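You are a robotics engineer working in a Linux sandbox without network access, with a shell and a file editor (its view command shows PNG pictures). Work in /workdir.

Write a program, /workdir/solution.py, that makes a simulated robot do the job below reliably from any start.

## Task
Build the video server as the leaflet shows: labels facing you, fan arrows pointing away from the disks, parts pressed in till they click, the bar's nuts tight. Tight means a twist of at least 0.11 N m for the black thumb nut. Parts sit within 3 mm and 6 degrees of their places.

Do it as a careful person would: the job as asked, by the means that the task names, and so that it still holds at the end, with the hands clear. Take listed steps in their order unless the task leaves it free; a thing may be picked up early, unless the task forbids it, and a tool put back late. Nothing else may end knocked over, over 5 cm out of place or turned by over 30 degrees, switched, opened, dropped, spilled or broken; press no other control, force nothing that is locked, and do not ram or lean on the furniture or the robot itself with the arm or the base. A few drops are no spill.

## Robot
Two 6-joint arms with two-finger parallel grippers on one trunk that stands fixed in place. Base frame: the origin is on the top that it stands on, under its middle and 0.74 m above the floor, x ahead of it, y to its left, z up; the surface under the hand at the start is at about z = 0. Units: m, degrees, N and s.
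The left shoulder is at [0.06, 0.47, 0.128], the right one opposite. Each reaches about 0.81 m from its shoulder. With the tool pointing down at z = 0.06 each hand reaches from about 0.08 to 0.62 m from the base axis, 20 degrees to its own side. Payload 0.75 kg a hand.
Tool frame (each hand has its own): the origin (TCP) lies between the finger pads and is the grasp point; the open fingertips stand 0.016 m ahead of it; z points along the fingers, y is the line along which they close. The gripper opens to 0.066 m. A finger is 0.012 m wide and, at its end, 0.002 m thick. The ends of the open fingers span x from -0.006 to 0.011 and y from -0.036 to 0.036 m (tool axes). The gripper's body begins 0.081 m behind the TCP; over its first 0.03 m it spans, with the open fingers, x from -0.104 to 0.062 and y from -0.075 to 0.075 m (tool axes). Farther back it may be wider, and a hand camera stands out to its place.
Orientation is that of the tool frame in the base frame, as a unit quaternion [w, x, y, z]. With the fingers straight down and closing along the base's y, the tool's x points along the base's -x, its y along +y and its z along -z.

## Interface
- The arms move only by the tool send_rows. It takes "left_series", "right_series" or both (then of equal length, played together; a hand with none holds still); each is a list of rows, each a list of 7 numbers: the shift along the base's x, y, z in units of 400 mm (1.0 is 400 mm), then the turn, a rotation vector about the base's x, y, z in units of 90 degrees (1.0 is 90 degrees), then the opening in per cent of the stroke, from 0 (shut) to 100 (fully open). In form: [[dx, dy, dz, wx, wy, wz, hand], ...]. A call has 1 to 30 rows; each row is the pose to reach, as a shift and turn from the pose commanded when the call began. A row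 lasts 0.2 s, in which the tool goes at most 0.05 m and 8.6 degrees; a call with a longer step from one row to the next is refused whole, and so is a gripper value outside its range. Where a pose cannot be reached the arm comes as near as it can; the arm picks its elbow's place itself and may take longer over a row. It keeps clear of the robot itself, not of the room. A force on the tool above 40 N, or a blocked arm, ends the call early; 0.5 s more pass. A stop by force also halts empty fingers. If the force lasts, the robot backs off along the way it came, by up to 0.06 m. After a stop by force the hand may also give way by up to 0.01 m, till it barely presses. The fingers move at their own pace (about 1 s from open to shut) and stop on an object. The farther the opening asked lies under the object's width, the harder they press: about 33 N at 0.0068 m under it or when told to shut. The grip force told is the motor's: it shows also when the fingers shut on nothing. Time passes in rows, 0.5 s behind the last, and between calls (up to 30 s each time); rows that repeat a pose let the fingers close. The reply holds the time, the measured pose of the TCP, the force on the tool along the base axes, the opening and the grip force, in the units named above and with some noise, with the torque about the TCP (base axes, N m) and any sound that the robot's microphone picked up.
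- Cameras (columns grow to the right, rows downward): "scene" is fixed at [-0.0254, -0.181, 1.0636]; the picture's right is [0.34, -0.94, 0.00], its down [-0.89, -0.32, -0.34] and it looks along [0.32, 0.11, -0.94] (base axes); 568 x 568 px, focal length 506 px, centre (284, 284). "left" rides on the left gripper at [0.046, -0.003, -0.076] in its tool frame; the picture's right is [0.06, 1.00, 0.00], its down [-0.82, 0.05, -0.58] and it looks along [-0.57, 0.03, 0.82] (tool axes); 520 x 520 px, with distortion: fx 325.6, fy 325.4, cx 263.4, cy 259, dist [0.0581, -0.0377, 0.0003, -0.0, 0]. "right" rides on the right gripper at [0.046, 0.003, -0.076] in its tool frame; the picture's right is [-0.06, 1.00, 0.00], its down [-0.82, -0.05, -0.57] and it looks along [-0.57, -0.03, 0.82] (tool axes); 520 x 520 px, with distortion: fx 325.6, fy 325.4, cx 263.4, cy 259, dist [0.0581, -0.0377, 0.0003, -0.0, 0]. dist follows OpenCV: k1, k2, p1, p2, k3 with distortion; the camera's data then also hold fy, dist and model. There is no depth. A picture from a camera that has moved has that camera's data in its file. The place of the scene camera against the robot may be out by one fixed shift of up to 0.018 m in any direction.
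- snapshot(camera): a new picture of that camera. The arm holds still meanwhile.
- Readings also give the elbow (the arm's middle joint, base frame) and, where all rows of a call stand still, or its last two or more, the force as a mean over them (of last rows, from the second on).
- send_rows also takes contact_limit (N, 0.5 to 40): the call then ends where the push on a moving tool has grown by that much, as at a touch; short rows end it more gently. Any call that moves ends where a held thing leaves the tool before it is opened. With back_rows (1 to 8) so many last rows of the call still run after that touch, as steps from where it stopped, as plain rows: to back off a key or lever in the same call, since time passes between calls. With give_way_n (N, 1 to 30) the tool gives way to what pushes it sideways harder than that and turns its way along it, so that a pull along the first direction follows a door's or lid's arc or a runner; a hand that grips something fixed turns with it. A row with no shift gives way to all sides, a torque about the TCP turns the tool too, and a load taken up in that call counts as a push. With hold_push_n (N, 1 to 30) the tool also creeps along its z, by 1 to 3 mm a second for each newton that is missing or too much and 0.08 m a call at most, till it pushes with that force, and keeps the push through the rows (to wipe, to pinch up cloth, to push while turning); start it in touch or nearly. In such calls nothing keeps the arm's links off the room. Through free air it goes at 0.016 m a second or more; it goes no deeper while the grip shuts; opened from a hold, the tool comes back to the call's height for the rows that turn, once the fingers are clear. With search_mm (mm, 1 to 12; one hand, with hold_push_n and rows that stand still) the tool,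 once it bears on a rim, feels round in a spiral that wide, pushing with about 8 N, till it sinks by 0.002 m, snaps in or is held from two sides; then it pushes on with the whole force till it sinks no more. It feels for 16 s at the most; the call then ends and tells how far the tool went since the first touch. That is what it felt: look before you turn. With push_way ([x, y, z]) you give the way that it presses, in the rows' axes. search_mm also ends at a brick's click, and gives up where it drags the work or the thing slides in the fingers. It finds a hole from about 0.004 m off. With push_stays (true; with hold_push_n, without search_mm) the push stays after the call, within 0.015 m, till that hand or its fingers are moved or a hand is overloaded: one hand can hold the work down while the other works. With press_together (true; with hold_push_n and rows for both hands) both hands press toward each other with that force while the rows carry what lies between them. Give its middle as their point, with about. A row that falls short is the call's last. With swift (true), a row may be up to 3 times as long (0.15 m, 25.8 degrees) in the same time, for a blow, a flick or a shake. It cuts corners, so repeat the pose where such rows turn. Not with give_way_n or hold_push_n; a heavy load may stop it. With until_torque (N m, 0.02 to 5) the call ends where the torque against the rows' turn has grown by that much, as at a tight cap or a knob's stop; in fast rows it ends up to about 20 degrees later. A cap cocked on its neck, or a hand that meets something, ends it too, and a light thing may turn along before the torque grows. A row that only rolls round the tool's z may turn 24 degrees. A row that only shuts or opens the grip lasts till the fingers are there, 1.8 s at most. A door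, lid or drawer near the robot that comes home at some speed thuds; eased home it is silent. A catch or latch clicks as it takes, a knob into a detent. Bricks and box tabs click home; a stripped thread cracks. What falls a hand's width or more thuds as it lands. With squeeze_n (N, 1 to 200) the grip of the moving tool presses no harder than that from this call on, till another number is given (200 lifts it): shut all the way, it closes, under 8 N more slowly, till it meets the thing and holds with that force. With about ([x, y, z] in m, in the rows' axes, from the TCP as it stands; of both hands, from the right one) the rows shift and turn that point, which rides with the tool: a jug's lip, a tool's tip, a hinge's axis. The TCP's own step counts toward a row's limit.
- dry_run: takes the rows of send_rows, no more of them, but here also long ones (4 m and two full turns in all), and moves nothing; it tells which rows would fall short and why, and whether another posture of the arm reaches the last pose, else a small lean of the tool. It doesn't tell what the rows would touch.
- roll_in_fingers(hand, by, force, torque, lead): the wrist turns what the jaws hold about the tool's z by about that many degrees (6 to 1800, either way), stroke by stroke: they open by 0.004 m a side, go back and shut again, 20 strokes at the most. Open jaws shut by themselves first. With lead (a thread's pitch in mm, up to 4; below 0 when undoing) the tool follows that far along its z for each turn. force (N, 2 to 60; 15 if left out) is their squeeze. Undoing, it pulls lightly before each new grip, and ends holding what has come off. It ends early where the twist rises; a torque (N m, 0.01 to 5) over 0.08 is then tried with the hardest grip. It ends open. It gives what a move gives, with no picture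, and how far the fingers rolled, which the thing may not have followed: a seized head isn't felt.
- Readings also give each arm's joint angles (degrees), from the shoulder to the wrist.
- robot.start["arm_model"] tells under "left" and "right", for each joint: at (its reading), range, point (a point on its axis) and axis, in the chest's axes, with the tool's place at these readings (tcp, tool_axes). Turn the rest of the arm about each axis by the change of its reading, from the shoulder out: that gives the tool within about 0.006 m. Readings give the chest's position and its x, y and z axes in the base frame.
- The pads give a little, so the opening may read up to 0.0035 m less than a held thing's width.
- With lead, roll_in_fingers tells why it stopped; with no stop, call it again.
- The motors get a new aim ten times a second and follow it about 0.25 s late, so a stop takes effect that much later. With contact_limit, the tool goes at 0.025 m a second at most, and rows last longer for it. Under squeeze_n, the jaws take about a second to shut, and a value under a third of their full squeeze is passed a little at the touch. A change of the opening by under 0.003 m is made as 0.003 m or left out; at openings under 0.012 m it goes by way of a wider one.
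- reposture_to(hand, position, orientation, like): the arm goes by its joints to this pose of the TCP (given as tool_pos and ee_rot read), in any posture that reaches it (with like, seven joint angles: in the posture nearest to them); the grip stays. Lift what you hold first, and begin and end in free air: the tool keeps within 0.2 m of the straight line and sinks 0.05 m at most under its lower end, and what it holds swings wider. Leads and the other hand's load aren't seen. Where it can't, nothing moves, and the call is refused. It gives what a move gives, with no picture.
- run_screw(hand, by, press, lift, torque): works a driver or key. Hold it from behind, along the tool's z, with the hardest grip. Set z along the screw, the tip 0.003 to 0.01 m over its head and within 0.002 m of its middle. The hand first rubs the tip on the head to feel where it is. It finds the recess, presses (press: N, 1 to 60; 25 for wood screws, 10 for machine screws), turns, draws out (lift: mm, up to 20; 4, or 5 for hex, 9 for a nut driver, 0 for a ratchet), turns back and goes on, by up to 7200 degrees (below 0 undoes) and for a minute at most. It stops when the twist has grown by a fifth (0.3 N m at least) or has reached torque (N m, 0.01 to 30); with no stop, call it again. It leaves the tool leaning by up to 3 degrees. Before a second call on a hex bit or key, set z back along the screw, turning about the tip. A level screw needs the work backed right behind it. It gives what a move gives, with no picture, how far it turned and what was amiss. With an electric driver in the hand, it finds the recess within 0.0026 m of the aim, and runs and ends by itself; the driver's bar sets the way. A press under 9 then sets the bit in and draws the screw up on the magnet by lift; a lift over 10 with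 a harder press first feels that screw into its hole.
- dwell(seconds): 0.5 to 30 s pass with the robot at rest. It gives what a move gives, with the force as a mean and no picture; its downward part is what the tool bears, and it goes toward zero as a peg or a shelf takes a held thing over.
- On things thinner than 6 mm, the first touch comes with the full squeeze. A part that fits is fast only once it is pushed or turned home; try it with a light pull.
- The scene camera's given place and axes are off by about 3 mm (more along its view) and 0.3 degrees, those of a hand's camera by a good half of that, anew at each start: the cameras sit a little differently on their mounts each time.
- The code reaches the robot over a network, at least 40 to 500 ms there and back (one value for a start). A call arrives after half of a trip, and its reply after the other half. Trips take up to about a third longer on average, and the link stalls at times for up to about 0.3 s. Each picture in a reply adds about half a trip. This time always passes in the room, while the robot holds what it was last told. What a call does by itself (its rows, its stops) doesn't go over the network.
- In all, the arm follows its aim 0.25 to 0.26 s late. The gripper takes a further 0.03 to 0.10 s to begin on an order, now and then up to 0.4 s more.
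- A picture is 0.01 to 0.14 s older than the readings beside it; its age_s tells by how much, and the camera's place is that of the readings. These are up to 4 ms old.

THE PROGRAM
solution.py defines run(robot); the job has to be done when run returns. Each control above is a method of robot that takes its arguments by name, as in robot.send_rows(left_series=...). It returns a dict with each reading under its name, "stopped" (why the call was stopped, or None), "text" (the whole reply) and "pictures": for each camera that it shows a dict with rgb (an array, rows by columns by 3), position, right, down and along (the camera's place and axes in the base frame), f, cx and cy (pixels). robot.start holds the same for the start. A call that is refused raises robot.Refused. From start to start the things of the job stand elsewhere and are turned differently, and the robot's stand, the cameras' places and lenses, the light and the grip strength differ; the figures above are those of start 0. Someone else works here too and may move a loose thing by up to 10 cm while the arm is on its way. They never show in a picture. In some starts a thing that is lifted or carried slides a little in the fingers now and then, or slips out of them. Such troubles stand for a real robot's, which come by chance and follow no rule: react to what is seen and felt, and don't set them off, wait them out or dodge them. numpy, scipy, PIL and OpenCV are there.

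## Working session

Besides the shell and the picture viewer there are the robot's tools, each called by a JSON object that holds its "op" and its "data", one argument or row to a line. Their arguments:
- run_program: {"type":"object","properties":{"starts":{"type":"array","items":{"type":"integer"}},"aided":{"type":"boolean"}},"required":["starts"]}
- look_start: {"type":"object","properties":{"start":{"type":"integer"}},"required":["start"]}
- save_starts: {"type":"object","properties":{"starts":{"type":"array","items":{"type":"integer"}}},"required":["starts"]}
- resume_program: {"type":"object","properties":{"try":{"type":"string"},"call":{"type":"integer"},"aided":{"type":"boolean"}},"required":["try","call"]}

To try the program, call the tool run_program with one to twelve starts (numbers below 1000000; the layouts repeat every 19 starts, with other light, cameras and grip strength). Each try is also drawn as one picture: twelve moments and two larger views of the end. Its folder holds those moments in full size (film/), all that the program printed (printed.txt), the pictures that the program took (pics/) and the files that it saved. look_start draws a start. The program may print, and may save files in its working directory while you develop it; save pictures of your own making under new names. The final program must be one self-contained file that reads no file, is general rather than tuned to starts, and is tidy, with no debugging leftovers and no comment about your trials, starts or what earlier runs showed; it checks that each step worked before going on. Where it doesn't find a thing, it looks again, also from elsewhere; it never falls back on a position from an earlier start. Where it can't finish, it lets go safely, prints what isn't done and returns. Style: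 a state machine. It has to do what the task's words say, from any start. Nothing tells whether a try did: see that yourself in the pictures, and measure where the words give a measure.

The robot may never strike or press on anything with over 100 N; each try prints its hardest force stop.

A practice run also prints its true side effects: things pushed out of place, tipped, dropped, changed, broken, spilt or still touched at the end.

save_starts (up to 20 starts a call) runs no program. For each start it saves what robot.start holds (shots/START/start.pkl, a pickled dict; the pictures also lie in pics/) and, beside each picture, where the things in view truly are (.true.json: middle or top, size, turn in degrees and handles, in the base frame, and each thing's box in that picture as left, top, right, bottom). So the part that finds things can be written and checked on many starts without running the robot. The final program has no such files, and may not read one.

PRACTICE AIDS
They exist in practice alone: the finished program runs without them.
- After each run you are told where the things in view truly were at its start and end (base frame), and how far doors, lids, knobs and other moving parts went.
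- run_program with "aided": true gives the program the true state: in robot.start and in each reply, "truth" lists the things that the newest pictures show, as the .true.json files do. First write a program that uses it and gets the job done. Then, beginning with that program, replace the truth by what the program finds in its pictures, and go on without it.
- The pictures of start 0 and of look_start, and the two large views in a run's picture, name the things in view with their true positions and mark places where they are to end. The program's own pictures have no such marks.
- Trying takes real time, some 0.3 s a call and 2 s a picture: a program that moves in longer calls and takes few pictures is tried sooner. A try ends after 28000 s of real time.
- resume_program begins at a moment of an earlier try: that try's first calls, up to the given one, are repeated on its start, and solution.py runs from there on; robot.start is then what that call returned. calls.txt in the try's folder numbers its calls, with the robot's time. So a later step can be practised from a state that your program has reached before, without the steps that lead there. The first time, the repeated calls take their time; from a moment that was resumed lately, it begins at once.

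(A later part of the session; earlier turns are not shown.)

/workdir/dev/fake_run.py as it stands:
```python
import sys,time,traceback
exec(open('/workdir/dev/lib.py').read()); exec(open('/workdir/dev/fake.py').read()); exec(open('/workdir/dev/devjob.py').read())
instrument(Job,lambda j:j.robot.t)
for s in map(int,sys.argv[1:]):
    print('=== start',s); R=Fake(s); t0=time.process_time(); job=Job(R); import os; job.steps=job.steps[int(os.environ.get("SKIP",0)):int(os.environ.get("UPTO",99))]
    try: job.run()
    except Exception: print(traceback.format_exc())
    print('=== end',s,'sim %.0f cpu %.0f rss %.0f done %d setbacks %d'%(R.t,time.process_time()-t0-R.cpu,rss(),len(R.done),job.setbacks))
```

```bash
cd /workdir; cat src/j_planning.py src/f_relief.py; sed -n 1,60p src/e_kinematics.py; grep -a -B3 -A3 "no clear way" /tmp/f2.txt | head -60; SKIP=6 UPTO=9 python dev/fake_run.py 11 2>&1 | tail -50 | cut -c1-200
```

```text
# ----------------------------------------------------------------------------
# Planning grips, and resting places between them
# ----------------------------------------------------------------------------

Transfer = collections.namedtuple("Transfer", "arm grip width start target role openings cost")
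WIND = 158.0


def free_spots(world, relief, arms, part):
    """A few places on the table or the tray with room for a part, handy for the arms."""
    grid = np.stack(np.meshgrid(np.arange(-240, 300, 20.0), np.arange(-480, 400, 20.0), [0.0]), -1).reshape(-1, 3)
    grid[:, 2] = world.floor(grid)
    circle = spin(2, np.arange(0, 360, 20.0))[:, :, 0]
    disc = grid[:, None] + np.vstack([circle * (part.kind.size.max() / 2 + 4) * k for k in (0.3, 0.65, 1)])
    flat = (relief.height(disc[..., 0], disc[..., 1], 3) == grid[:, 2:]) & (world.floor(disc) == grid[:, 2:])
    grid = grid[flat.all(1)]
    ring = grid[:, None] + np.vstack([circle * radius for radius in (60, 110)])
    crowding = np.minimum(relief.height(ring[..., 0], ring[..., 1], 4), 100).mean(1)
    spots = []
    for arm in arms:
        reach = norm((grid - apply(arm.calibration.base, arm.chain.shoulder))[:, :2], axis=1)
        chosen = []
        for spot in grid[np.argsort(np.abs(reach - 380) + 3 * crowding + 0.1 * norm(grid - part.pose[:3, 3], axis=1))]:
            if len(chosen) < 4 and all(norm(spot - other) > 70 for other in chosen):
                chosen.append(spot)
        spots += chosen
    return spots


class Planner:
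    """Rates every grip of each arm at each pose of a part: where it is, in its seat and at
    rest on free spots. Clearance is checked only along the best chain of transfers."""

    REGRASP, MISHAP, GOOD_ENOUGH, UNCHECKED = 6.0, 6.0, 16.0, 1.0
    LINE_OF_SIGHT = np.array([-0.57, 0, 0.82])
    FITS = ((8.0, ROOMY, 0.0), (8.0, TIGHT, 1.5), (4.5, TIGHT, 5.0), (4.5, BARE, 14.0))

    def __init__(self, world, arms, part, seat, first_stops):
        self.world, self.arms, self.part, self.kind, self.first_stops = world, arms, part, part.kind, first_stops
        self.relief = world.relief(part)
        self.grips, self.widths, self.grip_costs = self.kind.grips, self.kind.widths, self.kind.grip_costs
        self.holder = next((arm for arm in arms if arm.load is part), None)
        if self.holder:
            self.grips = np.concatenate([self.grips, [inv(part.in_hand)]])
            self.widths, self.grip_costs = np.append(self.widths, self.holder.width + 1), np.append(self.grip_costs, 0)
        self.poses, self.roles = np.zeros((0, 4, 4)), np.zeros(0, str)
        self.costs, self.checked = np.zeros((0, len(arms), len(self.grips)), np.float32), set()
        self.add(part.pose @ self.kind.alike, "start", 70)
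        self.add(seat @ self.kind.alike, "seat", self.kind.fitting.lean, seat[:3, 2])

    def add(self, poses, role, lean, up=Z):
        upward = np.einsum("nj,gjk->ngk", up @ poses[:, :3, :3], self.grips[:, :3, :3])
        tilt, slope = deg(np.arccos(np.clip(-upward[..., 2], -1, 1))), deg(np.arcsin(np.abs(upward[..., 1]).clip(0, 1)))
        n, g = np.nonzero((tilt < lean + 0.5) & (slope < 22))
        tools = poses[n] @ self.grips[g]
        awkward = (tilt[n, g] / 30) ** 2 + (slope[n, g] / 10) ** 2 + self.grip_costs[g]
        if role == "seat":
            awkward += (tilt[n, g] / 30) ** 2 + 30 * np.maximum(0.55 + upward[n, g] @ self.LINE_OF_SIGHT, 0)
        costs = np.full((len(poses), *self.costs.shape[1:]), np.inf, np.float32)
        for k, arm in enumerate(self.arms):
            q = arm.joints(np.array([tools, shift(z=self.kind.fitting.entry + 30) @ tools]))
            slack, bend = arm.slack(q).min(0), q[0, :, 2] - Chain.CRANK
            twist = q[0, :, 5] * arm.chain.sign + WIND * (role == "seat" and self.kind is THUMB_NUT)
            strain = np.maximum(55 - bend, 0) ** 2 / 100 + np.maximum(10 - slack, 0) / 4 + np.abs(twist) / 400
            strain += np.maximum(15 - base_clearance(arm.chain, q[0], self.widths[g] + 8), 0) ** 2 / 30
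            for hand in (pose for culprit, pose in self.part.mishaps if culprit is arm):
                strain += self.MISHAP * (np.abs(tools - hand) < [0.3, 0.3, 0.3, 60]).all((1, 2))
            costs[n, k, g] = np.where(slack > 1, strain + awkward + self.UNCHECKED, np.inf)
        self.poses, self.costs = np.concatenate([self.poses, poses]), np.concatenate([self.costs, costs])
        self.roles = np.append(self.roles, [role] * len(poses))

    def room(self, tools, width):
        """How wide the fingers can open at these poses of the hand, and what the lack of room costs."""
        openings, costs = np.full(len(tools), width + 4.5), np.full(len(tools), np.inf)
        for room, ease, cost in self.FITS:
            ids = np.flatnonzero(costs == np.inf)
            for opening in (min(width + room, STROKE), width):
                ids = ids[self.relief.admits(tools[ids], opening, ease)]
            openings[ids], costs[ids] = width + room, cost
        return openings, costs

    def check(self, node, k):
        """Adds the cost of tight places to the grips at one pose."""
        self.checked.add((node, k))
        costs = self.costs[node, k]
        for width in set(self.widths[np.isfinite(costs)]):
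            ids = np.flatnonzero(np.isfinite(costs) & (self.widths == width))
            costs[ids] += self.room(self.poses[node] @ self.grips[ids], width)[1] - self.UNCHECKED

    def chain(self):
        """The cheapest transfers, as (from, arm, grip, to), with their cost."""
        arrive = np.where(self.roles == "seat", 0, np.inf).astype(np.float32)
        between = (self.roles == "rack") | (self.roles == "spot")
        for _ in range(3):
            holding = (self.costs + arrive[:, None, None]).min(0)
            arrive = np.where(between, (self.costs + holding).min((1, 2)) + self.REGRASP, arrive)
        onward = np.where(np.isin(self.roles, self.first_stops), arrive, np.inf)
        leave, transfers, total = np.where(self.roles[:, None, None] == "start", self.costs, np.inf), [], np.inf
        if self.holder:
            leave[:] = np.inf
            leave[0, self.arms.index(self.holder), -1] = 0
        while not transfers or between[transfers[-1][3]]:
            costs = leave + (self.costs + onward[:, None, None]).min(0)
            node, k, g = np.unravel_index(costs.argmin(), costs.shape)
            if costs[node, k, g] == np.inf:
                break
            total = total if transfers else costs[node, k, g]
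            transfers.append((node, k, g, (self.costs[:, k, g] + onward).argmin()))
            leave[:], onward = np.inf, arrive
            leave[transfers[-1][3]] = self.costs[transfers[-1][3]]
        return transfers, total

    def solve(self):
        for _ in range(400):
            transfers, cost = self.chain()
            unchecked = {(node, k) for start, k, _, end in transfers for node in (start, end)} - self.checked
            if not unchecked:
                return transfers, cost
            for node, k in unchecked:
                self.check(node, k)
        return [], np.inf

    def rests(self):
        """Poses in which the part can be put down: in an empty rack, or on a free spot."""
        others = [part.pose[:3, 3] for part in self.world.parts if part is not self.part]
        racks = [rack for rack in (self.world.tray.pose @ rack for rack in self.kind.racks)
                 if all(norm(rack[:3, 3] - other) > 20 for other in others)]
        self.add(np.array([rack @ same for rack in racks for same in self.kind.alike]).reshape(-1, 4, 4), "rack", 56)
        attitudes = [yaw @ upright(up) for up in self.kind.ups for yaw in ROUND_TURNS]
        heights = [-apply(attitude, self.kind.shape.corners)[:, 2].min() for attitude in attitudes]
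        self.add(np.array([placed(attitude, spot + height * Z)
                           for spot in free_spots(self.world, self.relief, self.arms, self.part)
                           for attitude, height in zip(attitudes, heights)]).reshape(-1, 4, 4), "spot", 56)

    def first_transfer(self):
        transfers, cost = self.solve()
        if cost > self.GOOD_ENOUGH:
            self.rests()
            transfers, cost = self.solve()
        if not transfers:
            raise Trouble(f"no grip takes the {self.kind.name} to its seat")
        start, k, g, end = transfers[0]
        grip, width, poses = self.grips[g], self.widths[g], self.poses[[start, end]]
        return Transfer(self.arms[k], grip, width, *poses, self.roles[end], self.room(poses @ grip, width)[0], cost)

# ----------------------------------------------------------------------------
# Keeping clear of things: a height map, and points on the hand's skin
# ----------------------------------------------------------------------------

BARE, TIGHT, ROOMY, NEAR, TRAVEL = range(5)


def skin(solids, spacing):
    """Points on the edges and faces of some solids."""
    points = [Shape(solids, spacing).points]
    for solid in solids:
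        low, high = solid.corners.min(0), solid.corners.max(0)
        axes = [np.linspace(a, b, int((b - a) / spacing) + 2) for a, b in zip(low, high)]
        grid = np.stack(np.meshgrid(*axes), -1).reshape(-1, 3)
        depth = (grid @ solid.planes[:, :3].T - solid.planes[:, 3]).max(1)
        points += [grid[(depth < 0.01) & (depth > -0.6 * spacing)], solid.corners]
    points = np.vstack(points)
    return points[np.unique(np.rint(points / (0.7 * spacing)), axis=0, return_index=True)[1]]


@functools.lru_cache(64)
def hand_skin(width):
    """Points on the hand, and how fine a clearance each is given: 0 at the fingertips."""
    fingers = finger_solids(width, BLACK)
    tips, rest = skin(fingers[::len(FINGER_SECTIONS) - 1], 2.8), skin(fingers, 7)
    corners = np.vstack([solid.corners for solid in fingers])
    groups = (np.vstack([tips[tips[:, 2] > -5], corners[corners[:, 2] > 0]]), rest[rest[:, 2] <= -5],
              np.vstack([skin(HAND_BODY, 16), *(solid.corners for solid in HAND_BODY)]))
    return np.vstack(groups).astype(np.float32), np.repeat(range(3), [len(g) for g in groups])


FINGER_OUTLINE, BODY_OUTLINE = skin(finger_solids(1, BLACK), 30), skin(HAND_BODY, 30)
HAND_OUTLINE = np.vstack([FINGER_OUTLINE, BODY_OUTLINE])
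JAW_TRAVEL = np.vstack([np.sign(FINGER_OUTLINE * Y) / 2, 0 * BODY_OUTLINE])


def base_clearance(chain, q, opening=STROKE):
    """How much nearer the robot lets the hand come to the foot and the column of its own arm, up to 40 mm."""
    tools = shift(*-chain.shoulder[:2]) @ chain.tool(q)
    gaps, near = np.full(tools.shape[:-2], 40.0), norm(tools[..., :2, 3], axis=-1) < 300
    points = HAND_OUTLINE + np.broadcast_to(opening, near.shape)[near][:, None, None] * JAW_TRAVEL
    points = points @ np.swapaxes(tools[near][:, :3, :3], 1, 2) + tools[near][:, None, :3, 3]
    radii, heights = norm(points[..., :2], axis=2), points[..., 2]
    gaps[near] = np.min([np.hypot(np.maximum(radii - radius, 0), np.maximum(heights - top, 0)).min(1, initial=60) - 20
                         for radius, top in ((92, 67), (25, 160))], 0)
    return gaps


class Relief:
    """The heights of some bodies on a millimetre grid, and the same grown sideways."""

    LOW, SIZE = np.array([-480, -720]), (1020, 1440)
    RADII = (0, 2, 4, 10, 20, 40)
    MAPS = np.array([[0, 1, 2], [1, 2, 3], [2, 3, 4], [2, 2, 3], [3, 3, 4]])
    HEADROOM = np.array([[0.3, 1.5, 5], [0.6, 2.5, 7], [0.6, 4, 12], [7, 7, 9], [10, 10, 16]], np.float32)

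    def __init__(self, bodies, ground=None):
        self.heights = np.zeros(self.SIZE, np.uint8) if ground is None else ground.heights.copy()
        for body in bodies:
            for solid in body.shape.solids:
                self.draw(solid, body.pose)

    def draw(self, solid, pose):
        corners = apply(pose, solid.corners)
        flat = corners[:, :2] - self.LOW
        low = np.clip(np.rint(flat.min(0)), 0, self.SIZE).astype(int)
        high = np.clip(np.rint(flat.max(0)) + 1, 0, self.SIZE).astype(int)
        if corners[:, 2].max() < 0.5 or (high <= low).any():
            return
        mask = np.zeros(high - low, np.uint8)
        cv2.fillConvexPoly(mask, cv2.convexHull(np.rint((flat - low)[:, ::-1] * 8).astype(np.int32)), 1, shift=3)
        x, y = np.ogrid[low[0]:high[0], low[1]:high[1]]
        top = np.full(mask.shape, corners[:, 2].max(), np.float32)
        for normal, offset in zip(solid.planes[:, :3] @ pose[:3, :3].T, solid.planes[:, 3]):
            if 0.3 < normal[2] < 0.9999:
                level = offset + normal @ pose[:3, 3] - normal[0] * (x + self.LOW[0]) - normal[1] * (y + self.LOW[1])
                top = np.minimum(top, level / normal[2])
        window = self.heights[low[0]:high[0], low[1]:high[1]]
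        np.maximum(window, np.clip(np.rint(top), 0, 255).astype(np.uint8) * mask, out=window)

    def grown(self):
        kernels = [cv2.getStructuringElement(kind, (3, 3)) for kind in (cv2.MORPH_CROSS, cv2.MORPH_RECT)]
        maps, heights = [self.heights], self.heights
        for radius in range(1, self.RADII[-1] + 1):
            heights = cv2.dilate(heights, kernels[radius % 5 in (2, 4)])
            if radius in self.RADII:
                maps.append(heights)
        return np.array(maps).ravel()

    def height(self, x, y, maps=0):
        i = np.clip((x + (0.5 - float(self.LOW[0]))).astype(np.int32), 0, self.SIZE[0] - 1)
        j = np.clip((y + (0.5 - float(self.LOW[1]))).astype(np.int32), 0, self.SIZE[1] - 1)
        cells = self.grown if np.any(maps) else self.heights.ravel()
        return cells[i * self.SIZE[1] + j + np.int32(self.heights.size) * np.asarray(maps, np.int32)]

    def above(self, poses, points, maps=0, headroom=0):
        """For each pose, how far the lowest of its points lies above the heights."""
        points = np.vstack([points.T, np.ones(len(points))]).astype(np.float32)
        poses, gaps = np.asarray(poses, np.float32).reshape(-1, 4, 4), [np.zeros(0)]
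        for k in range(0, len(poses), 64):
            x, y, z = (poses[k:k + 64, axis] @ points for axis in range(3))
            heights = self.height(x, y, maps)
            gaps.append((z - headroom - np.where(heights == 255, np.float32(400), heights)).min(1))
        return np.concatenate(gaps)

    def admits(self, poses, width, ease):
        """Whether the hand is clear at each of these tool poses."""
        points, kinds = hand_skin(round(width))
        maps, headroom = self.MAPS[ease][kinds], self.HEADROOM[ease][kinds]
        free = self.above(poses, points[::9], maps[::9], headroom[::9]) > 0
        free[free] = self.above(poses[free], points, maps, headroom) > 0
        return free


# ----------------------------------------------------------------------------
# An arm's kinematics, and its calibration against the kit
# ----------------------------------------------------------------------------

def spin(axis, angles):
    """Rotation matrices about a main axis, for any array of angles."""
    c, s = np.cos(rad(angles)), np.sin(rad(angles))
    i, j = (axis + 1) % 3, (axis + 2) % 3
    matrices = np.zeros(np.shape(angles) + (3, 3))
    matrices[..., axis, axis] = 1
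    matrices[..., i, i], matrices[..., j, j], matrices[..., j, i], matrices[..., i, j] = c, c, s, -s
    return matrices


class Chain:
    """The six joints of one arm, in the robot's base frame. All methods take arrays."""

    UPPER, FORE, HAND, CRANK = 305.85, 300.0, 199.7, 11.227
    LOW, HIGH = np.array([-175, -104, 2, -175, 10, -175.0]), np.array([175, 70, 178, 175, 126, 175.0])
    TO_TOOL = ry(90)[:3, :3]

    def __init__(self, side):
        self.sign = 1 if side == "right" else -1
        self.shoulder = np.array([60.0, -470.0 * self.sign, 128.0])

    def links(self, q):
        """The tool's pose, and a point and the direction of each joint's axis."""
        q, sign = np.moveaxis(q, -1, 0), self.sign
        waist = spin(2, sign * q[0])
        upper, fore = waist @ spin(1, q[1] + self.CRANK - 90), waist @ spin(1, q[1] + q[2] - 90)
        rolled = fore @ spin(0, sign * q[3])
        hand = rolled @ spin(1, q[4]) @ spin(0, sign * q[5])
        elbow = self.shoulder + self.UPPER * upper[..., 0]
        wrist = elbow + self.FORE * fore[..., 0]
        pose = np.zeros(q.shape[1:] + (4, 4))
        pose[..., :3, :3], pose[..., :3, 3], pose[..., 3, 3] = hand @ self.TO_TOOL, wrist + self.HAND * hand[..., 0], 1
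        shoulder = np.broadcast_to(self.shoulder, elbow.shape)
        points = np.stack([shoulder, shoulder, elbow, wrist, wrist, wrist], -2)
        axes = np.stack([sign * waist[..., 2], waist[..., 1], waist[..., 1],
                         sign * fore[..., 0], rolled[..., 1], sign * hand[..., 0]], -2)
        return pose, points, axes

    def tool(self, q):
        return self.links(q)[0]

    def jacobian(self, q, point):
        """The step of a frame at this point of the hand for a degree of each joint."""
        _, points, axes = self.links(q)
        return np.c_[rad(np.cross(axes, point - points)), axes].T

    def joints(self, pose):
        """Joint angles for a tool pose; not a number where it is out of reach."""
        wrist = pose[..., :3, 3] - self.HAND * pose[..., :3, 2] - self.shoulder
        heading = deg(np.arctan2(wrist[..., 1], wrist[..., 0]))
        cosine = ((wrist ** 2).sum(-1) - self.UPPER ** 2 - self.FORE ** 2) / (2 * self.UPPER * self.FORE)
        bend = np.arccos(np.where(np.abs(cosine) <= 1, cosine, np.nan))
        rise = np.arctan2(wrist[..., 2], np.hypot(wrist[..., 0], wrist[..., 1]))
        rise = rise + np.arctan2(self.FORE * np.sin(bend), self.UPPER + self.FORE * np.cos(bend))
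        lean, bend = 90 - deg(rise) - self.CRANK, deg(bend) + self.CRANK
        fore = spin(2, heading) @ spin(1, lean + bend - 90)
   0  337.7 cpu  0.3 r approach power module [  79.8 -219.8   54. ] up [ 0. -1.  0.] share 1.00 ev [  43. -178.    0. -221.]
   0  343.5 cpu  0.0 r grasp    width 25.5 miss [ 0.3  0.4  0.5  0.1 -0.1  0.1]
   0  343.5 cpu  1.0 r carry    share 1.00 in hand [0.2 0.  0.6 0.  0.2 0. ] ev [  43. -178.    0. -221.]
Trouble in carry: there is no clear way
   0  346.0 cpu  0.4 r recover  
   0  346.0 cpu  0.7 r plan     power module right w26 ->spot [ 240. -440.   23.] cost 11.3 tilt 37/53 q [[46, 34, 74, -18, 102, -26], [15, 18, 122, -95, 34, 129]]
   0  352.9 cpu  0.4 r carry    share 1.00 in hand [-0. -0. -0. -0. -0.  0.] ev [  43. -178.    0. -221.]
   0  171.4 cpu  0.2 r approach case fan [-240.3 -120.5   30. ] up [0. 0. 1.] share 1.00 ev [310. 154. 150. 183. -41.   0. -32. -30.]
   0  175.5 cpu  0.0 r grasp    width 24.5 miss [-0.1 -0.  -0.3 -0.  -0.   0.1]
   0  181.4 cpu  0.5 r carry    share 1.00 in hand [-0.  -0.  -0.3  0.  -0.   0.1] ev [310. 154. 150. 183. -41.   0. -32. -30.]
   0  185.7 cpu  0.0 r insert   height 0.9 miss [-0.1  0.1 -0.   0.   0.   0. ] clicked False F [0, 0, 0]
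   0  188.1 cpu  0.0 r press    height 0.9 miss [-0.1  0.1 -0.   0.   0.   0. ] clicked True F [0, 0, 0]
   FAKE: case fan let go in seat off 0.9 mm 0.0 deg 
   0  191.3 cpu  0.0 r release  
The case fan is in.
   0  192.4 cpu  0.1 r check    
   0  197.5 cpu  0.3 r examine  case fan [  85.  -456.    12.5] up [-0. -1.  0.] share 1.00 ev [ 96.  12.  70.  96.   0.   0. -29. -87.]
   0  202.6 cpu  0.3 r examine  case fan [  85.  -456.    12.5] up [-0. -1.  0.] share 1.00 ev [121.  92.  37.  95.   0. -29. -87. -30.]
   0  202.6 cpu  0.8 r plan     case fan right w60 ->spot [ 220. -360.   13.] cost 17.8 tilt 0/0 q [[-2, 7, 124, -1, 49, -8], [10, 30, 88, -1, 62, 11]]
   0  205.1 cpu  0.2 r approach case fan [  85.  -456.    12.5] up [ 0. -1. -0.] share 1.00 ev [147. 118.  63. 121.   0. -29. -87. -30.]
   0  209.2 cpu  0.0 r grasp    width 59.4 miss [-0.1  0.3  0.4  0.  -0.   0. ]
   0  213.3 cpu  0.4 r carry    share 1.00 in hand [-0.1 -0.   0.4  0.   0.   0. ] ev [147. 118.  63. 121.   0. -29. -87. -30.]
   0  214.2 cpu  0.0 r set_down height 0.0 miss [ 0.3  0.5  0.   0.  -0.1 -0.1] clicked False F [0, 0, 0]
   FAKE: case fan put down, moves 0.1 mm 0.1 deg
   0  217.4 cpu  0.0 r release  
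   0  217.4 cpu  0.0 r plan     case fan right w60 ->seat [-42.  -6.  46.] cost 10.8 tilt 53/38 q [[-12, 35, 95, 54, 73, -128], [59, 13, 116, 45, 24, 113]]
   0  224.9 cpu  0.7 r approach case fan [ 220.4 -359.4   12.6] up [ 0. -1. -0.] share 1.00 ev [200. 143.  88. 146. -11. -29. -87. -30.]
   0  229.9 cpu  0.0 r grasp    width 59.4 miss [-0.4  0.1 -0.4  0.1  0.1  0. ]
   0  229.9 cpu  1.1 r carry    share 1.00 in hand [-0.3  0.  -0.3  0.   0.1  0. ] ev [200. 143.  88. 146. -11. -29. -87. -30.]
Trouble in carry: there is no clear way
   0  232.4 cpu  0.5 r recover  
   0  232.4 cpu  0.0 r plan     case fan right w60 ->seat [-42.  -6.  46.] cost 10.9 tilt 53/37 q [[-12, 34, 95, 53, 74, -126], [59, 13, 116, 44, 24, 114]]
   0  232.4 cpu  1.1 r carry    share 1.00 in hand [ 0.  0.  0.  0. -0. -0.] ev [200. 143.  88. 146. -11. -29. -87. -30.]
Trouble in carry: there is no clear way
   0  234.9 cpu  0.5 r recover  
   0  234.9 cpu  0.8 r plan     case fan right w60 ->spot [-180.  -80.   30.] cost 7.9 tilt 53/37 q [[-12, 33, 94, 53, 76, -125], [64, 22, 105, 34, 74, 49]]
   0  234.9 cpu  1.0 r carry    share 1.00 in hand [ 0.  0.  0. -0.  0.  0.] ev [200. 143.  88. 146. -11. -29. -87. -30.]
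Trouble in carry: there is no clear way
   0  237.4 cpu  0.5 r recover  
   0  237.4 cpu  0.9 r plan     case fan right w60 ->spot [ 220. -360.   30.] cost 7.9 tilt 53/37 q [[-12, 31, 94, 53, 77, -123], [-5, 33, 85, 35, 78, 58]]
   0  246.5 cpu  0.6 r carry    share 1.00 in hand [ 0.  0.  0. -0.  0. -0.] ev [200. 143.  88. 146. -11. -29. -87. -30.]
   0  247.3 cpu  0.0 r set_down height 0.0 miss [ 0.3  0.2  0.   0.  -0.1 -0. ] clicked False F [0, 0, 0]
   FAKE: case fan put down, moves 0.1 mm 0.1 deg
   0  250.5 cpu  0.0 r release  
   0  252.6 cpu  0.2 r examine  case fan [ 220.4 -359.8   29.9] up [ 0. -0.  1.] share 1.00 ev [236. 143.  88. 146. -24. -29. -87. -30.]
   0  252.6 cpu  0.0 r plan     case fan right w25 ->seat [-42.  -6.  46.] cost 0.2 tilt 0/0 q [[11, 25, 89, -1, 66, -3], [67, 28, 80, -1, 71, 68]]
   0  256.5 cpu  0.2 r approach case fan [ 220.4 -359.8   30. ] up [0. 0. 1.] share 1.00 ev [271. 143.  88. 146. -36. -29. -87. -30.]
   0  260.7 cpu  0.0 r grasp    width 24.5 miss [ 0.7  0.3  0.2  0.  -0.1  0. ]
   0  266.8 cpu  0.7 r carry    share 1.00 in hand [ 0.8 -0.   0.2  0.   0.1  0. ] ev [271. 143.  88. 146. -36. -29. -87. -30.]
   0  272.7 cpu  0.0 r insert   height 0.9 miss [-0.1 -0.1 -0.  -0.1  0.   0. ] clicked False F [0, 0, 0]
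   0  275.1 cpu  0.0 r press    height 0.9 miss [-0.1 -0.1 -0.  -0.1  0.   0. ] clicked True F [0, 0, 0]
   FAKE: case fan let go in seat off 0.9 mm 0.1 deg 
   0  278.3 cpu  0.0 r release  
The case fan is in.
   0  279.4 cpu  0.2 r check    
   0  283.0 cpu  0.1 r finish   
=== end 11 sim 283 cpu 29 rss 474 done 3 setbacks 0
```

```bash
cd /workdir; cat /tmp/dbg.py; cat dev/fake_run.py; grep -n "WALL\|BACKDROP\|class World" -A3 src/c_models.py src/i_finding.py | head -90
```

```text
import sys,time,traceback,os
exec(open('/workdir/dev/lib.py').read()); exec(open('/workdir/dev/fake.py').read())
R=Fake(18); job=Job(R); job.steps=job.steps[6:7]
_r=Arm.route
def r(self,start,goal):
    try: return _r(self,start,goal)
    except Trouble:
        relief=self.world.relief(self.load)
        for nm,q in (('start',start),('goal',goal)):
            Q=np.array([q,*self.raised(q)]); P=self.pose_at(Q)
            _, joints, _ = self.chain.links(Q + self.calibration.offsets)
            forearm = apply(self.calibration.base, np.linspace(joints[:, 2], joints[:, 3], 8)); h = relief.height(forearm[..., 0], forearm[..., 1], 5)
            print(nm,q.round(),P[0,:3,3].round(),[relief.admits(P,STROKE,e).astype(int) for e in (TIGHT,NEAR,TRAVEL)],(forearm[...,2]-45-h).min(0).round(),forearm[-1,0].round())
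        raise
Arm.route=r
job.run()
import sys,time,traceback
exec(open('/workdir/dev/lib.py').read()); exec(open('/workdir/dev/fake.py').read()); exec(open('/workdir/dev/devjob.py').read())
instrument(Job,lambda j:j.robot.t)
for s in map(int,sys.argv[1:]):
    print('=== start',s); R=Fake(s); t0=time.process_time(); job=Job(R); import os; job.steps=job.steps[int(os.environ.get("SKIP",0)):int(os.environ.get("UPTO",99))]
    try: job.run()
    except Exception: print(traceback.format_exc())
    print('=== end',s,'sim %.0f cpu %.0f rss %.0f done %d setbacks %d'%(R.t,time.process_time()-t0-R.cpu,rss(),len(R.done),job.setbacks))
src/c_models.py:145:WALLS = Shape([], plain=[box((0, 160), (-100, 1400), (0, 500), UNKNOWN), box((-900, 0), (-160, 0), (0, 500), UNKNOWN)])
src/c_models.py:146:WALLS_PLACE = shift(385, -585, 0)
src/c_models.py-147-
src/c_models.py-148-# The robot's own mounts, in its base frame.
src/c_models.py-149-STAND = Shape([], plain=[rod((0, 0), 100, (0, 110), UNKNOWN), rod((-10, 0), 55, (0, 500), UNKNOWN),
--
src/c_models.py:191:BACKDROP = Body(Shape([], plain=[box((-400, 400), (-400, 400), (60, 70), (170, 180, 185))]), np.eye(4))
src/c_models.py-192-
src/c_models.py-193-
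```

```bash
cd /workdir; cat src/i_finding.py
```

```text
# ----------------------------------------------------------------------------
# Finding the parts in pictures
# ----------------------------------------------------------------------------

PITCH, CLOSE_BY = 2.0, 230.0
CELLS = np.mgrid[-340:440:PITCH, -660:520:PITCH, :1][..., 0].transpose(1, 2, 0).astype(np.float32)
TONES = np.array([[1 / 3, 1 / 3, 1 / 3], [1.4, -1.4, 0], [0.7, 0.7, -1.4]], np.float32)
Lead = collections.namedtuple("Lead", "promise kind point distance", defaults=(190,))


def tone(colours):
    """Brightness and hue of colours, on a scale where light adds."""
    return np.log(np.asarray(colours, np.float32) + 6) @ TONES.T


def blurred(values, weights, size):
    """The weighted mean round each cell, and the weight that went into it."""
    def box_blur(image):
        return cv2.blur(cv2.blur(image.astype(np.float32), (size, size)), (size, size))
    total = box_blur(weights)
    if values.ndim > weights.ndim:
        weights, total = weights[..., None], total[..., None]
    return box_blur(values * weights) / (total + 1e-3), total


def peaks_of(image, size, least):
    return np.argwhere((image == cv2.dilate(image, np.ones((size, size)))) & (image > least))


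class Ground:
    """The bare table and tray as a picture shows them, seen from above and freed from the light."""

    def __init__(self, view, world):
        self.view, eye = view, view.pose[:3, 3]
        reach, rough = np.clip(2.1 * eye[2], 330, 520), CELLS[::6, ::6]
        i, j = np.nonzero(view.inside(view.project(rough)) & (norm(rough - eye, axis=2) < reach))
        self.window = np.s_[6 * i.min(initial=60):6 * i.max(initial=61), 6 * j.min(initial=90):6 * j.max(initial=91)]
        self.points = points = CELLS[self.window].copy()
        points[..., 2] = world.floor(points)
        pixels = view.project(points)
        shown = view.inside(pixels, 3) & (norm(points - eye, axis=2) < reach)
        shown[shown] = view.sees(view.scene(), points[shown], 0.06)
        colours = tone(view.colours(pixels, 1.0))
        self.shown, self.change = np.zeros_like(shown), np.zeros_like(colours, np.float16)
        self.brightness, change = colours[..., 0].copy(), colours - self.bare()
        for level in (0, BOARD_TOP):
            mask = cv2.erode((shown & (points[..., 2] == level)).astype(np.uint8), np.ones((3, 3))) > 0
            usual = mask & (norm(change[..., 1:], axis=2) < 0.45)
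            if usual.sum() < 100:
                continue
            light = typical = np.median(change[usual], axis=0)
            for scatter in (0.3, 0.2):
                weights = mask * np.exp(-0.5 * ((change - light) ** 2).sum(2) / scatter ** 2)
                light = typical + blurred(change - typical, weights, 35)[0]
            self.shown |= mask
            self.change[mask] = (change - light)[mask]

    def bare(self):
        return np.where(self.points[..., 2:] > 0, tone(BOARD), tone(TABLE))

    def patches(self, kind):
        """The patches that have this sort's colour and about its size: how clearly, and where."""
        way = tone(kind.colour) - self.bare()
        along = (self.change * way).sum(2) / (way * way).sum(2)
        aside = norm(self.change - np.clip(along, 0, 1.6)[..., None] * way, axis=2)
        likeness = np.clip(along, 0, 1) * np.exp(-0.5 * (aside / (0.2 + 0.3 * norm(way, axis=2))) ** 2)
        size = int(np.sort(kind.size)[1] / PITCH / 3) * 2 + 1
        (inner, seen), (outer, _) = blurred(likeness, self.shown, size), blurred(likeness, self.shown, 3 * size)
        contrast = (inner - outer) * np.minimum(2 * seen, 1)
        return [(contrast[tuple(spot)], self, likeness, spot) for spot in peaks_of(contrast, 2 * size + 1, 0.13)]

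    def outline_guesses(self, kind, likeness, spot):
        """How well the sort's outline covers a patch, and the poses in which it does best."""
        point, reach = self.points[tuple(spot)], int(0.3 * kind.size.max() / PITCH) + 2
        half = int(0.8 * kind.size.max() / PITCH) + 6
        shown, coloured = (cv2.getRectSubPix(np.pad(image.astype(np.float32), 1), (2 * (half + reach) + 1,) * 2,
                                             (spot[1] + 1.0, spot[0] + 1.0))
                           for image in (self.shown, likeness * self.shown))
        guesses = []
        for attitude in kind.outlines:
            corners = apply(attitude, kind.shape.corners)
            pose = placed(attitude, point - Z * corners[:, 2].min())
            corners = self.view.on_level(self.view.project(corners + pose[:3, 3]), point[2])[:, :2] - point[:2]
            middle = (corners.min(0) + corners.max(0)) / 2
            inside = np.zeros((2 * half + 1,) * 2, np.uint8)
            for solid in np.split(np.rint(8 * ((corners - middle) / PITCH + half)).astype(np.int32), kind.shape.starts[1:]):
                cv2.fillConvexPoly(inside, cv2.convexHull(solid[:, ::-1]), 1, shift=3)
            rim = cv2.dilate(inside, np.ones((7, 7))) - inside
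            (filled, area), (spilt, border) = ([cv2.matchTemplate(image, mask.astype(np.float32), cv2.TM_CCORR)
                                                for image in (coloured, shown)] for mask in (inside, rim))
            score = filled / (0.75 * area + 0.25 * inside.sum() + 1) - spilt / (border + 1)
            best = np.unravel_index(score.argmax(), score.shape)
            guesses.append((score[best], shift(*(np.array(best) - reach) * PITCH - middle) @ pose))
        guesses.sort(key=lambda guess: -guess[0])
        poses = [pose for score, pose in guesses if score > guesses[0][0] - 0.3]
        sides = [int(np.abs(pose[2, :3]).argmax()) for pose in poses]
        order = np.argsort([sides[:k].count(side) for k, side in enumerate(sides)], kind="stable")
        return guesses[0][0], self.view, [poses[k] for k in order]

    def fin_guesses(self):
        """Poses of the heat sink, which has the tray's colour: a dark hole with stripes beside it."""
        ring = np.pad(np.zeros((3, 3), np.uint8), 1, constant_values=1)
        depth = (cv2.erode(self.brightness, ring) - self.brightness) * self.shown
        yaws, across = np.arange(0, 360, 3.0), np.arange(-19.5, 20)
        fins = np.stack(np.meshgrid(across, PIN_SPAN + np.linspace(-15, 15, 5), [20.5]), -1)[:, :, 0]
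        fins = np.einsum("yij,abj->yabi", spin(2, yaws), fins)
        for spot in sorted(map(tuple, peaks_of(depth, 5, 0.2)), key=lambda spot: -depth[spot])[:6]:
            hole = self.view.on_level(self.view.project(self.points[spot]), self.points[spot][2] + 7.5)
            pixels = self.view.project(hole + fins)
            slopes = np.diff(tone(self.view.colours(pixels, 0.6))[..., 0]) * self.view.inside(pixels)[..., 1:]
            stripes = np.abs(np.clip(slopes, -0.2, 0.2).mean(1) @ np.exp(2j * np.pi * across[1:] / FIN_PITCH)) / 4
            yield stripes.max(), self.view, [shift(*hole) @ rz(yaws[stripes.argmax()]) @ shift(0, PIN_SPAN, 6.5)]


class Strangers:
    """The cells at which a picture shows something of a strange hue, such as a cloth."""

    def __init__(self, ground):
        self.view, self.window, self.shown = ground.view, ground.window, ground.shown
        self.strange = ground.shown & (norm(ground.change[..., 1:], axis=2) > 0.5)


def clutter(all_strangers, parts):
    """A relief of the things that belong neither to the kit nor to its parts."""
    votes = np.zeros(CELLS.shape[:2])
    for seen in all_strangers:
        seen.strange[seen.strange] = seen.view.sees(parts, CELLS[seen.window][seen.strange])
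        votes[seen.window] += seen.shown * np.where(seen.strange, 1, -1)
    mask = cv2.morphologyEx((votes > 0).astype(np.uint8), cv2.MORPH_CLOSE, np.ones((5, 5)))
    mask = cv2.morphologyEx(mask, cv2.MORPH_OPEN, np.ones((11, 11)))
    heights = np.minimum(0.8 * PITCH * cv2.distanceTransform(mask, cv2.DIST_L2, 3), 40) + BOARD_TOP * mask
    heights, relief = np.kron(heights, np.ones((int(PITCH),) * 2)), Relief([])
    i, j = (CELLS[0, 0, :2] - Relief.LOW).astype(int)
    relief.heights[i:i + heights.shape[0], j:j + heights.shape[1]] = heights
    return relief


def best_views(views, part, count=3):
    """The views that show most of a part."""
    points = apply(part.pose, part.kind.skin[::max(1, len(part.kind.skin) // 60)])

    def worth(view):
        pixels = view.project(points)
        if not view.inside(pixels).any():
            return 0
        seen = view.sees([body for body in view.scene() if body is not part], points, 2).mean()
        return seen ** 2 * cv2.contourArea(cv2.convexHull(pixels.astype(np.float32))) ** 0.5

    rated = sorted(((worth(view), k) for k, view in enumerate(views)), reverse=True)
    return [views[k] for value, k in rated[:count] if value > 0.45 * rated[0][0]]


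def hue_agreement(part, views):
    """How well the pictures agree with the colours of the part's top, from 0 to 1."""
    points, misses = apply(part.pose, 0.9 * part.kind.skin), []
    points = points[points[:, 2] > np.interp(0.75, (0, 1), (points[:, 2].min(), points[:, 2].max()))]
    for view in views:
        pixels = view.project(points[::max(1, len(points) // 60)])
        _, hit, expected = view.cast(view.scene([part]), view.slopes(pixels))
        shown = view.inside(pixels) & (hit == 0)
        if shown.any():
            seen, hue = tone(view.colours(pixels[shown], 1.0))[:, 1:], tone(expected[shown])[:, 1:]
            strength = np.clip((seen * hue).sum(1) / ((hue * hue).sum(1) + 1e-6), 0.5, 1.3)
            misses += list(norm(seen - strength[:, None] * hue, axis=1))
    return 1 / (1 + (np.median(misses) / (0.6 + 0.15 * norm(tone(part.kind.colour)[1:]))) ** 4) if misses else 0


def rate(part, fit, views):
    """How surely a fit shows the part. Chance fits come more easily from afar."""
    far = all(norm(view.pose[:3, 3] - part.pose[:3, 3]) > CLOSE_BY for view in views)
    return fit.share * min(fit.count / 16, 1) * hue_agreement(part, views) * (0.84 if far else 1)


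def fit_part(part, views, world, *doubts):
    """Lays a resting part on its edges, trying each doubt: how far it may be off, in mm."""
    start, results = part.pose if part.carrier else world.settled(part.kind, part.pose, views[0]), []
    for doubt in doubts:
        tilt = 0.5 + (np.abs(start[2, :3]).max() < 0.999) * (1 + doubt / 3)
        prior = spread(doubt, doubt, 0.2 + tilt / 2, tilt, tilt, min(10, deg(1.6 * doubt / part.kind.size.max())))
        part.pose = start
        prior = {world.tray: spread(0.3, 0.4, 0.3, 0.4, 0.4, 0.3),
                 world.chassis: spread(doubt / 2, doubt / 2, 2 + doubt, 1 + doubt, 1 + doubt, doubt)}.get(part.carrier, prior)
        fit = align(views, [part], start[:3, 3], prior)
        results.append((rate(part, fit, views), part.pose))
    part.share, part.pose = max(results, key=lambda result: result[0])
    return part.share


def read_marks(part, view):
    """Adds what a view shows of the part's marks, and turns the part to its likeliest twin pose."""
    twins = part.kind.twins
    poses = part.pose @ twins
    for k, part.pose in enumerate(poses if len(twins) > 1 else ()):
        edges = Edges(view, view.scene([part]), [part], part.pose[:3, 3], reach=1.5, marks_only=True)
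        if edges.count:
            part.evidence[k] += edges.weight @ (edges.likeness.max(1) - 0.5)
    best = part.evidence.argmax()
    part.pose = poses[best]
    part.evidence = part.evidence[[np.abs(twins - twins[best] @ twin).sum((1, 2)).argmin() for twin in twins]]


def find_leaflet(world, views):
    """Lays the leaflet, which leans behind the kit, on its edges."""
    leaflet, results = world.leaflet, []
    points = apply(LEAFLET_PLACE, LEAFLET.points[LEAFLET.points[:, 2] < 120])
    views = sorted(views, key=lambda view: -view.inside(view.project(points)).sum())[:6]
    for y in range(-40, 41, 20):
        leaflet.pose = shift(y=y) @ LEAFLET_PLACE
        fit = align(views, [leaflet], leaflet.pose[:3, 3], spread(7, 8, 0.1, 0.1, 2, 1.2), finest=1.8)
        results.append((fit.share, leaflet.pose))
    leaflet.pose = max(results, key=lambda result: result[0])[1]


class Finder:
    """Searches pictures for the parts that are missing, and tells where to look next."""

    def __init__(self, world):
        self.world, self.views, self.strangers = world, [], []
        self.leads, self.visited, self.vacated, self.fruitless = [], [], [], 0
        self.coverage = np.zeros(CELLS.shape[:2], np.float32)

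    def missing(self):
        wanted = collections.Counter(kind for kind, _ in STEPS)
        return wanted - collections.Counter(part.kind for part in self.world.parts)

    def search(self, views):
        self.views, self.strangers, self.leads = self.views[-20:] + views, self.strangers[-60:], self.leads[-400:]
        self.fruitless += 1
        for kind in self.missing():
            self.keep(self.in_racks(kind))
        grounds = [Ground(view, self.world) for view in views]
        for ground in grounds:
            distance = norm(ground.points - ground.view.pose[:3, 3], axis=2)
            self.coverage[ground.window] += ground.shown * (250 / distance) ** 3
            self.strangers.append(Strangers(ground))
        for kind, count in sorted(self.missing().items(), key=lambda item: -item[0].size.prod()):
            if kind.ups:
                self.keep(self.on_ground(kind, grounds, count))
        self.world.clutter = clutter(self.strangers, self.world.parts)

    def keep(self, parts):
        for part in sorted(parts, key=lambda part: -part.share):
            if part.kind not in self.missing() or not self.has_room(part):
                continue
            if part.share > part.kind.least_share:
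                self.world.parts.append(part)
                self.fruitless = 0
                for view in self.views:
                    view.scenery.append(part)
            else:
                self.leads.append(Lead(part.share / part.kind.least_share, part.kind, part.pose[:3, 3]))

    def has_room(self, part):
        if part.carrier:
            return all(norm(part.pose[:3, 3] - other.pose[:3, 3]) > 20 for other in self.world.parts)
        points = apply(part.pose, 0.85 * part.kind.skin)
        heights = self.world.relief(cloths=False).height(points[:, 0], points[:, 1])
        return np.mean(heights > BOARD_TOP + 3) < 0.04

    def confirm(self, part):
        views = best_views(self.views, part, 6)
        if views and part.share > 0.5 * part.kind.least_share:
            for view in views:
                read_marks(part, view)
            fit_part(part, views[:3], self.world, 1, 2.5)
        return part

    def in_racks(self, kind):
        for rack in kind.racks:
            part = Part(kind, self.world.tray.pose @ rack, self.world.tray)
            fit_part(part, best_views(self.views, part, 2), self.world, 0)
            yield self.confirm(part)

    def sightings(self, kind, grounds, most):
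        if kind is HEAT_SINK:
            return [guess for ground in grounds for guess in ground.fin_guesses()]
        patches = sorted((patch for ground in grounds for patch in ground.patches(kind)), key=lambda patch: -patch[0])
        points, sightings = [], []
        for _, ground, likeness, spot in patches:
            point = ground.points[tuple(spot)]
            if (len(points) < most and ground.view.sees(self.world.parts, point[None])[0]
                    and sum(norm(point - other) < 0.7 * kind.size.max() for other in points) < 2):
                points.append(point)
                sightings.append(ground.outline_guesses(kind, likeness, spot))
        return sightings

    def on_ground(self, kind, grounds, count):
        """Fits the sort to the best sightings, and to the very best in many attitudes. The others are leads."""
        most, sure, parts = 4 + int(len(grounds) * count / 3), [], []
        doubts = [1.3] if kind is HEAT_SINK else [2 + kind.size.max() / 25, 12][:1 + (kind is CASE_FAN)]

        def is_new(pose):
            return all(norm(pose[:3, 3] - other.pose[:3, 3]) > 0.7 * kind.size.max() for other in sure)

        for score, view, poses in sorted(self.sightings(kind, grounds, most + 6), key=lambda sighting: -sighting[0]):
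            guesses = list(filter(self.has_room, (Part(kind, self.world.settled(kind, pose, view)) for pose in poses)))
            if not guesses or not is_new(guesses[0].pose):
                continue
            self.leads.append(Lead(1.3 * score, kind, guesses[0].pose[:3, 3]))
            if len(parts) < most and len(sure) < count and score > 0.2:
                guesses = guesses[:18 if len(parts) - len(sure) < 2 else 4]
                shown = best_views(self.views, guesses[0], 2) or [view]
                for guess in guesses:
                    if fit_part(guess, shown, self.world, *doubts) > kind.least_share + 0.1:
                        break
                parts.append(self.confirm(max(guesses, key=lambda guess: guess.share)))
                if parts[-1].share > kind.least_share + 0.03 and is_new(parts[-1].pose):
                    sure.append(parts[-1])
        return parts

    def revisit(self, view, wanted):
        """Fits a part and its neighbours to a close view. Those that are gone are forgotten."""
        for part in [part for part in self.world.parts if not part.built]:
            points = apply(part.pose, part.kind.skin[::max(1, len(part.kind.skin) // 60)])
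            shown = view.sees([body for body in view.scene() if body is not part], points, 2).mean()
            if part is wanted or (shown > 0.8 and not part.carrier
                                  and norm(part.pose[:3, 3] - wanted.pose[:3, 3]) < 110):
                if not self.refit(part, view) and (part.carrier is not self.world.chassis or part.failures > 3):
                    self.forget(part)
                    view.scenery.remove(part)

    def refit(self, part, view):
        """Whether a part is still about where it was. One that has turned up there again is doubted less."""
        before, evidence = part.pose, part.evidence.copy()
        returns = sum(norm(place - before[:3, 3]) < 12 for place in self.vacated) * (part.failures < 2)
        least = 0.8 * part.kind.least_share * 0.7 ** returns
        if fit_part(part, [view], self.world, 1, 2 + part.kind.size.max() / 25) > 0.6 * least:
            fitted = part.pose
            read_marks(part, view)
            if gap_between(fitted, part.pose)[1] > 1:
                fit_part(part, [view], self.world, 1)
        if part.share < least:
            part.pose, part.evidence = before, evidence
        return part.share >= least

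    def forget(self, part):
        """Gives up on where a part was, and on all pictures that may show it there."""
        self.world.parts.remove(part)
        self.vacated.append(part.pose[:3, 3])
        self.views, self.visited, self.fruitless = [], [], 0
        self.leads.append(Lead(2, part.kind, part.pose[:3, 3] * [1, 1, 0], 270))
        self.coverage += 1
        self.coverage[norm(CELLS - self.leads[-1].point, axis=2) < 140] = 0

    def next_place(self, arms):
        """The best lead that has not been followed up, in turns with what has been seen least. When
        that leads nowhere, everything is looked over anew."""
        if self.fruitless % 36 == 12:
            self.coverage[:] = 0
        known = [part.pose[:3, 3] for part in self.world.parts]
        leads = [lead for lead in self.leads if lead.kind in self.missing() and lead.promise > 0.45
                 and all(norm((lead.point - point)[:2]) > 20 for point in known)
                 and all(norm(np.r_[lead.point[:2], lead.distance] - place) > 25 for place in self.visited)]
        if leads and len(self.visited) % 3 < 1 + (self.fruitless < 12):
            _, _, point, distance = max(leads, key=lambda lead: lead.promise)
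        else:
            reach = np.min([norm((CELLS - apply(arm.calibration.base, arm.chain.shoulder))[..., :2], axis=2)
                            for arm in arms], 0)
            ahead = apply(inv(self.world.stand.pose), CELLS)
            free = self.world.relief().height(CELLS[..., 0], CELLS[..., 1]) <= BOARD_TOP
            unseen = np.exp(-self.coverage) * free * (reach < 640) * (ahead[..., 0] > 20) * (np.abs(ahead[..., 1]) < 540)
            point = CELLS.reshape(-1, 3)[cv2.GaussianBlur(unseen.astype(np.float32), (0, 0), 14).argmax()]
            self.coverage[norm(CELLS - point, axis=2) < 50] += 1
            distance = 190
        self.visited.append(np.r_[point[:2], distance])
        return point, distance
```

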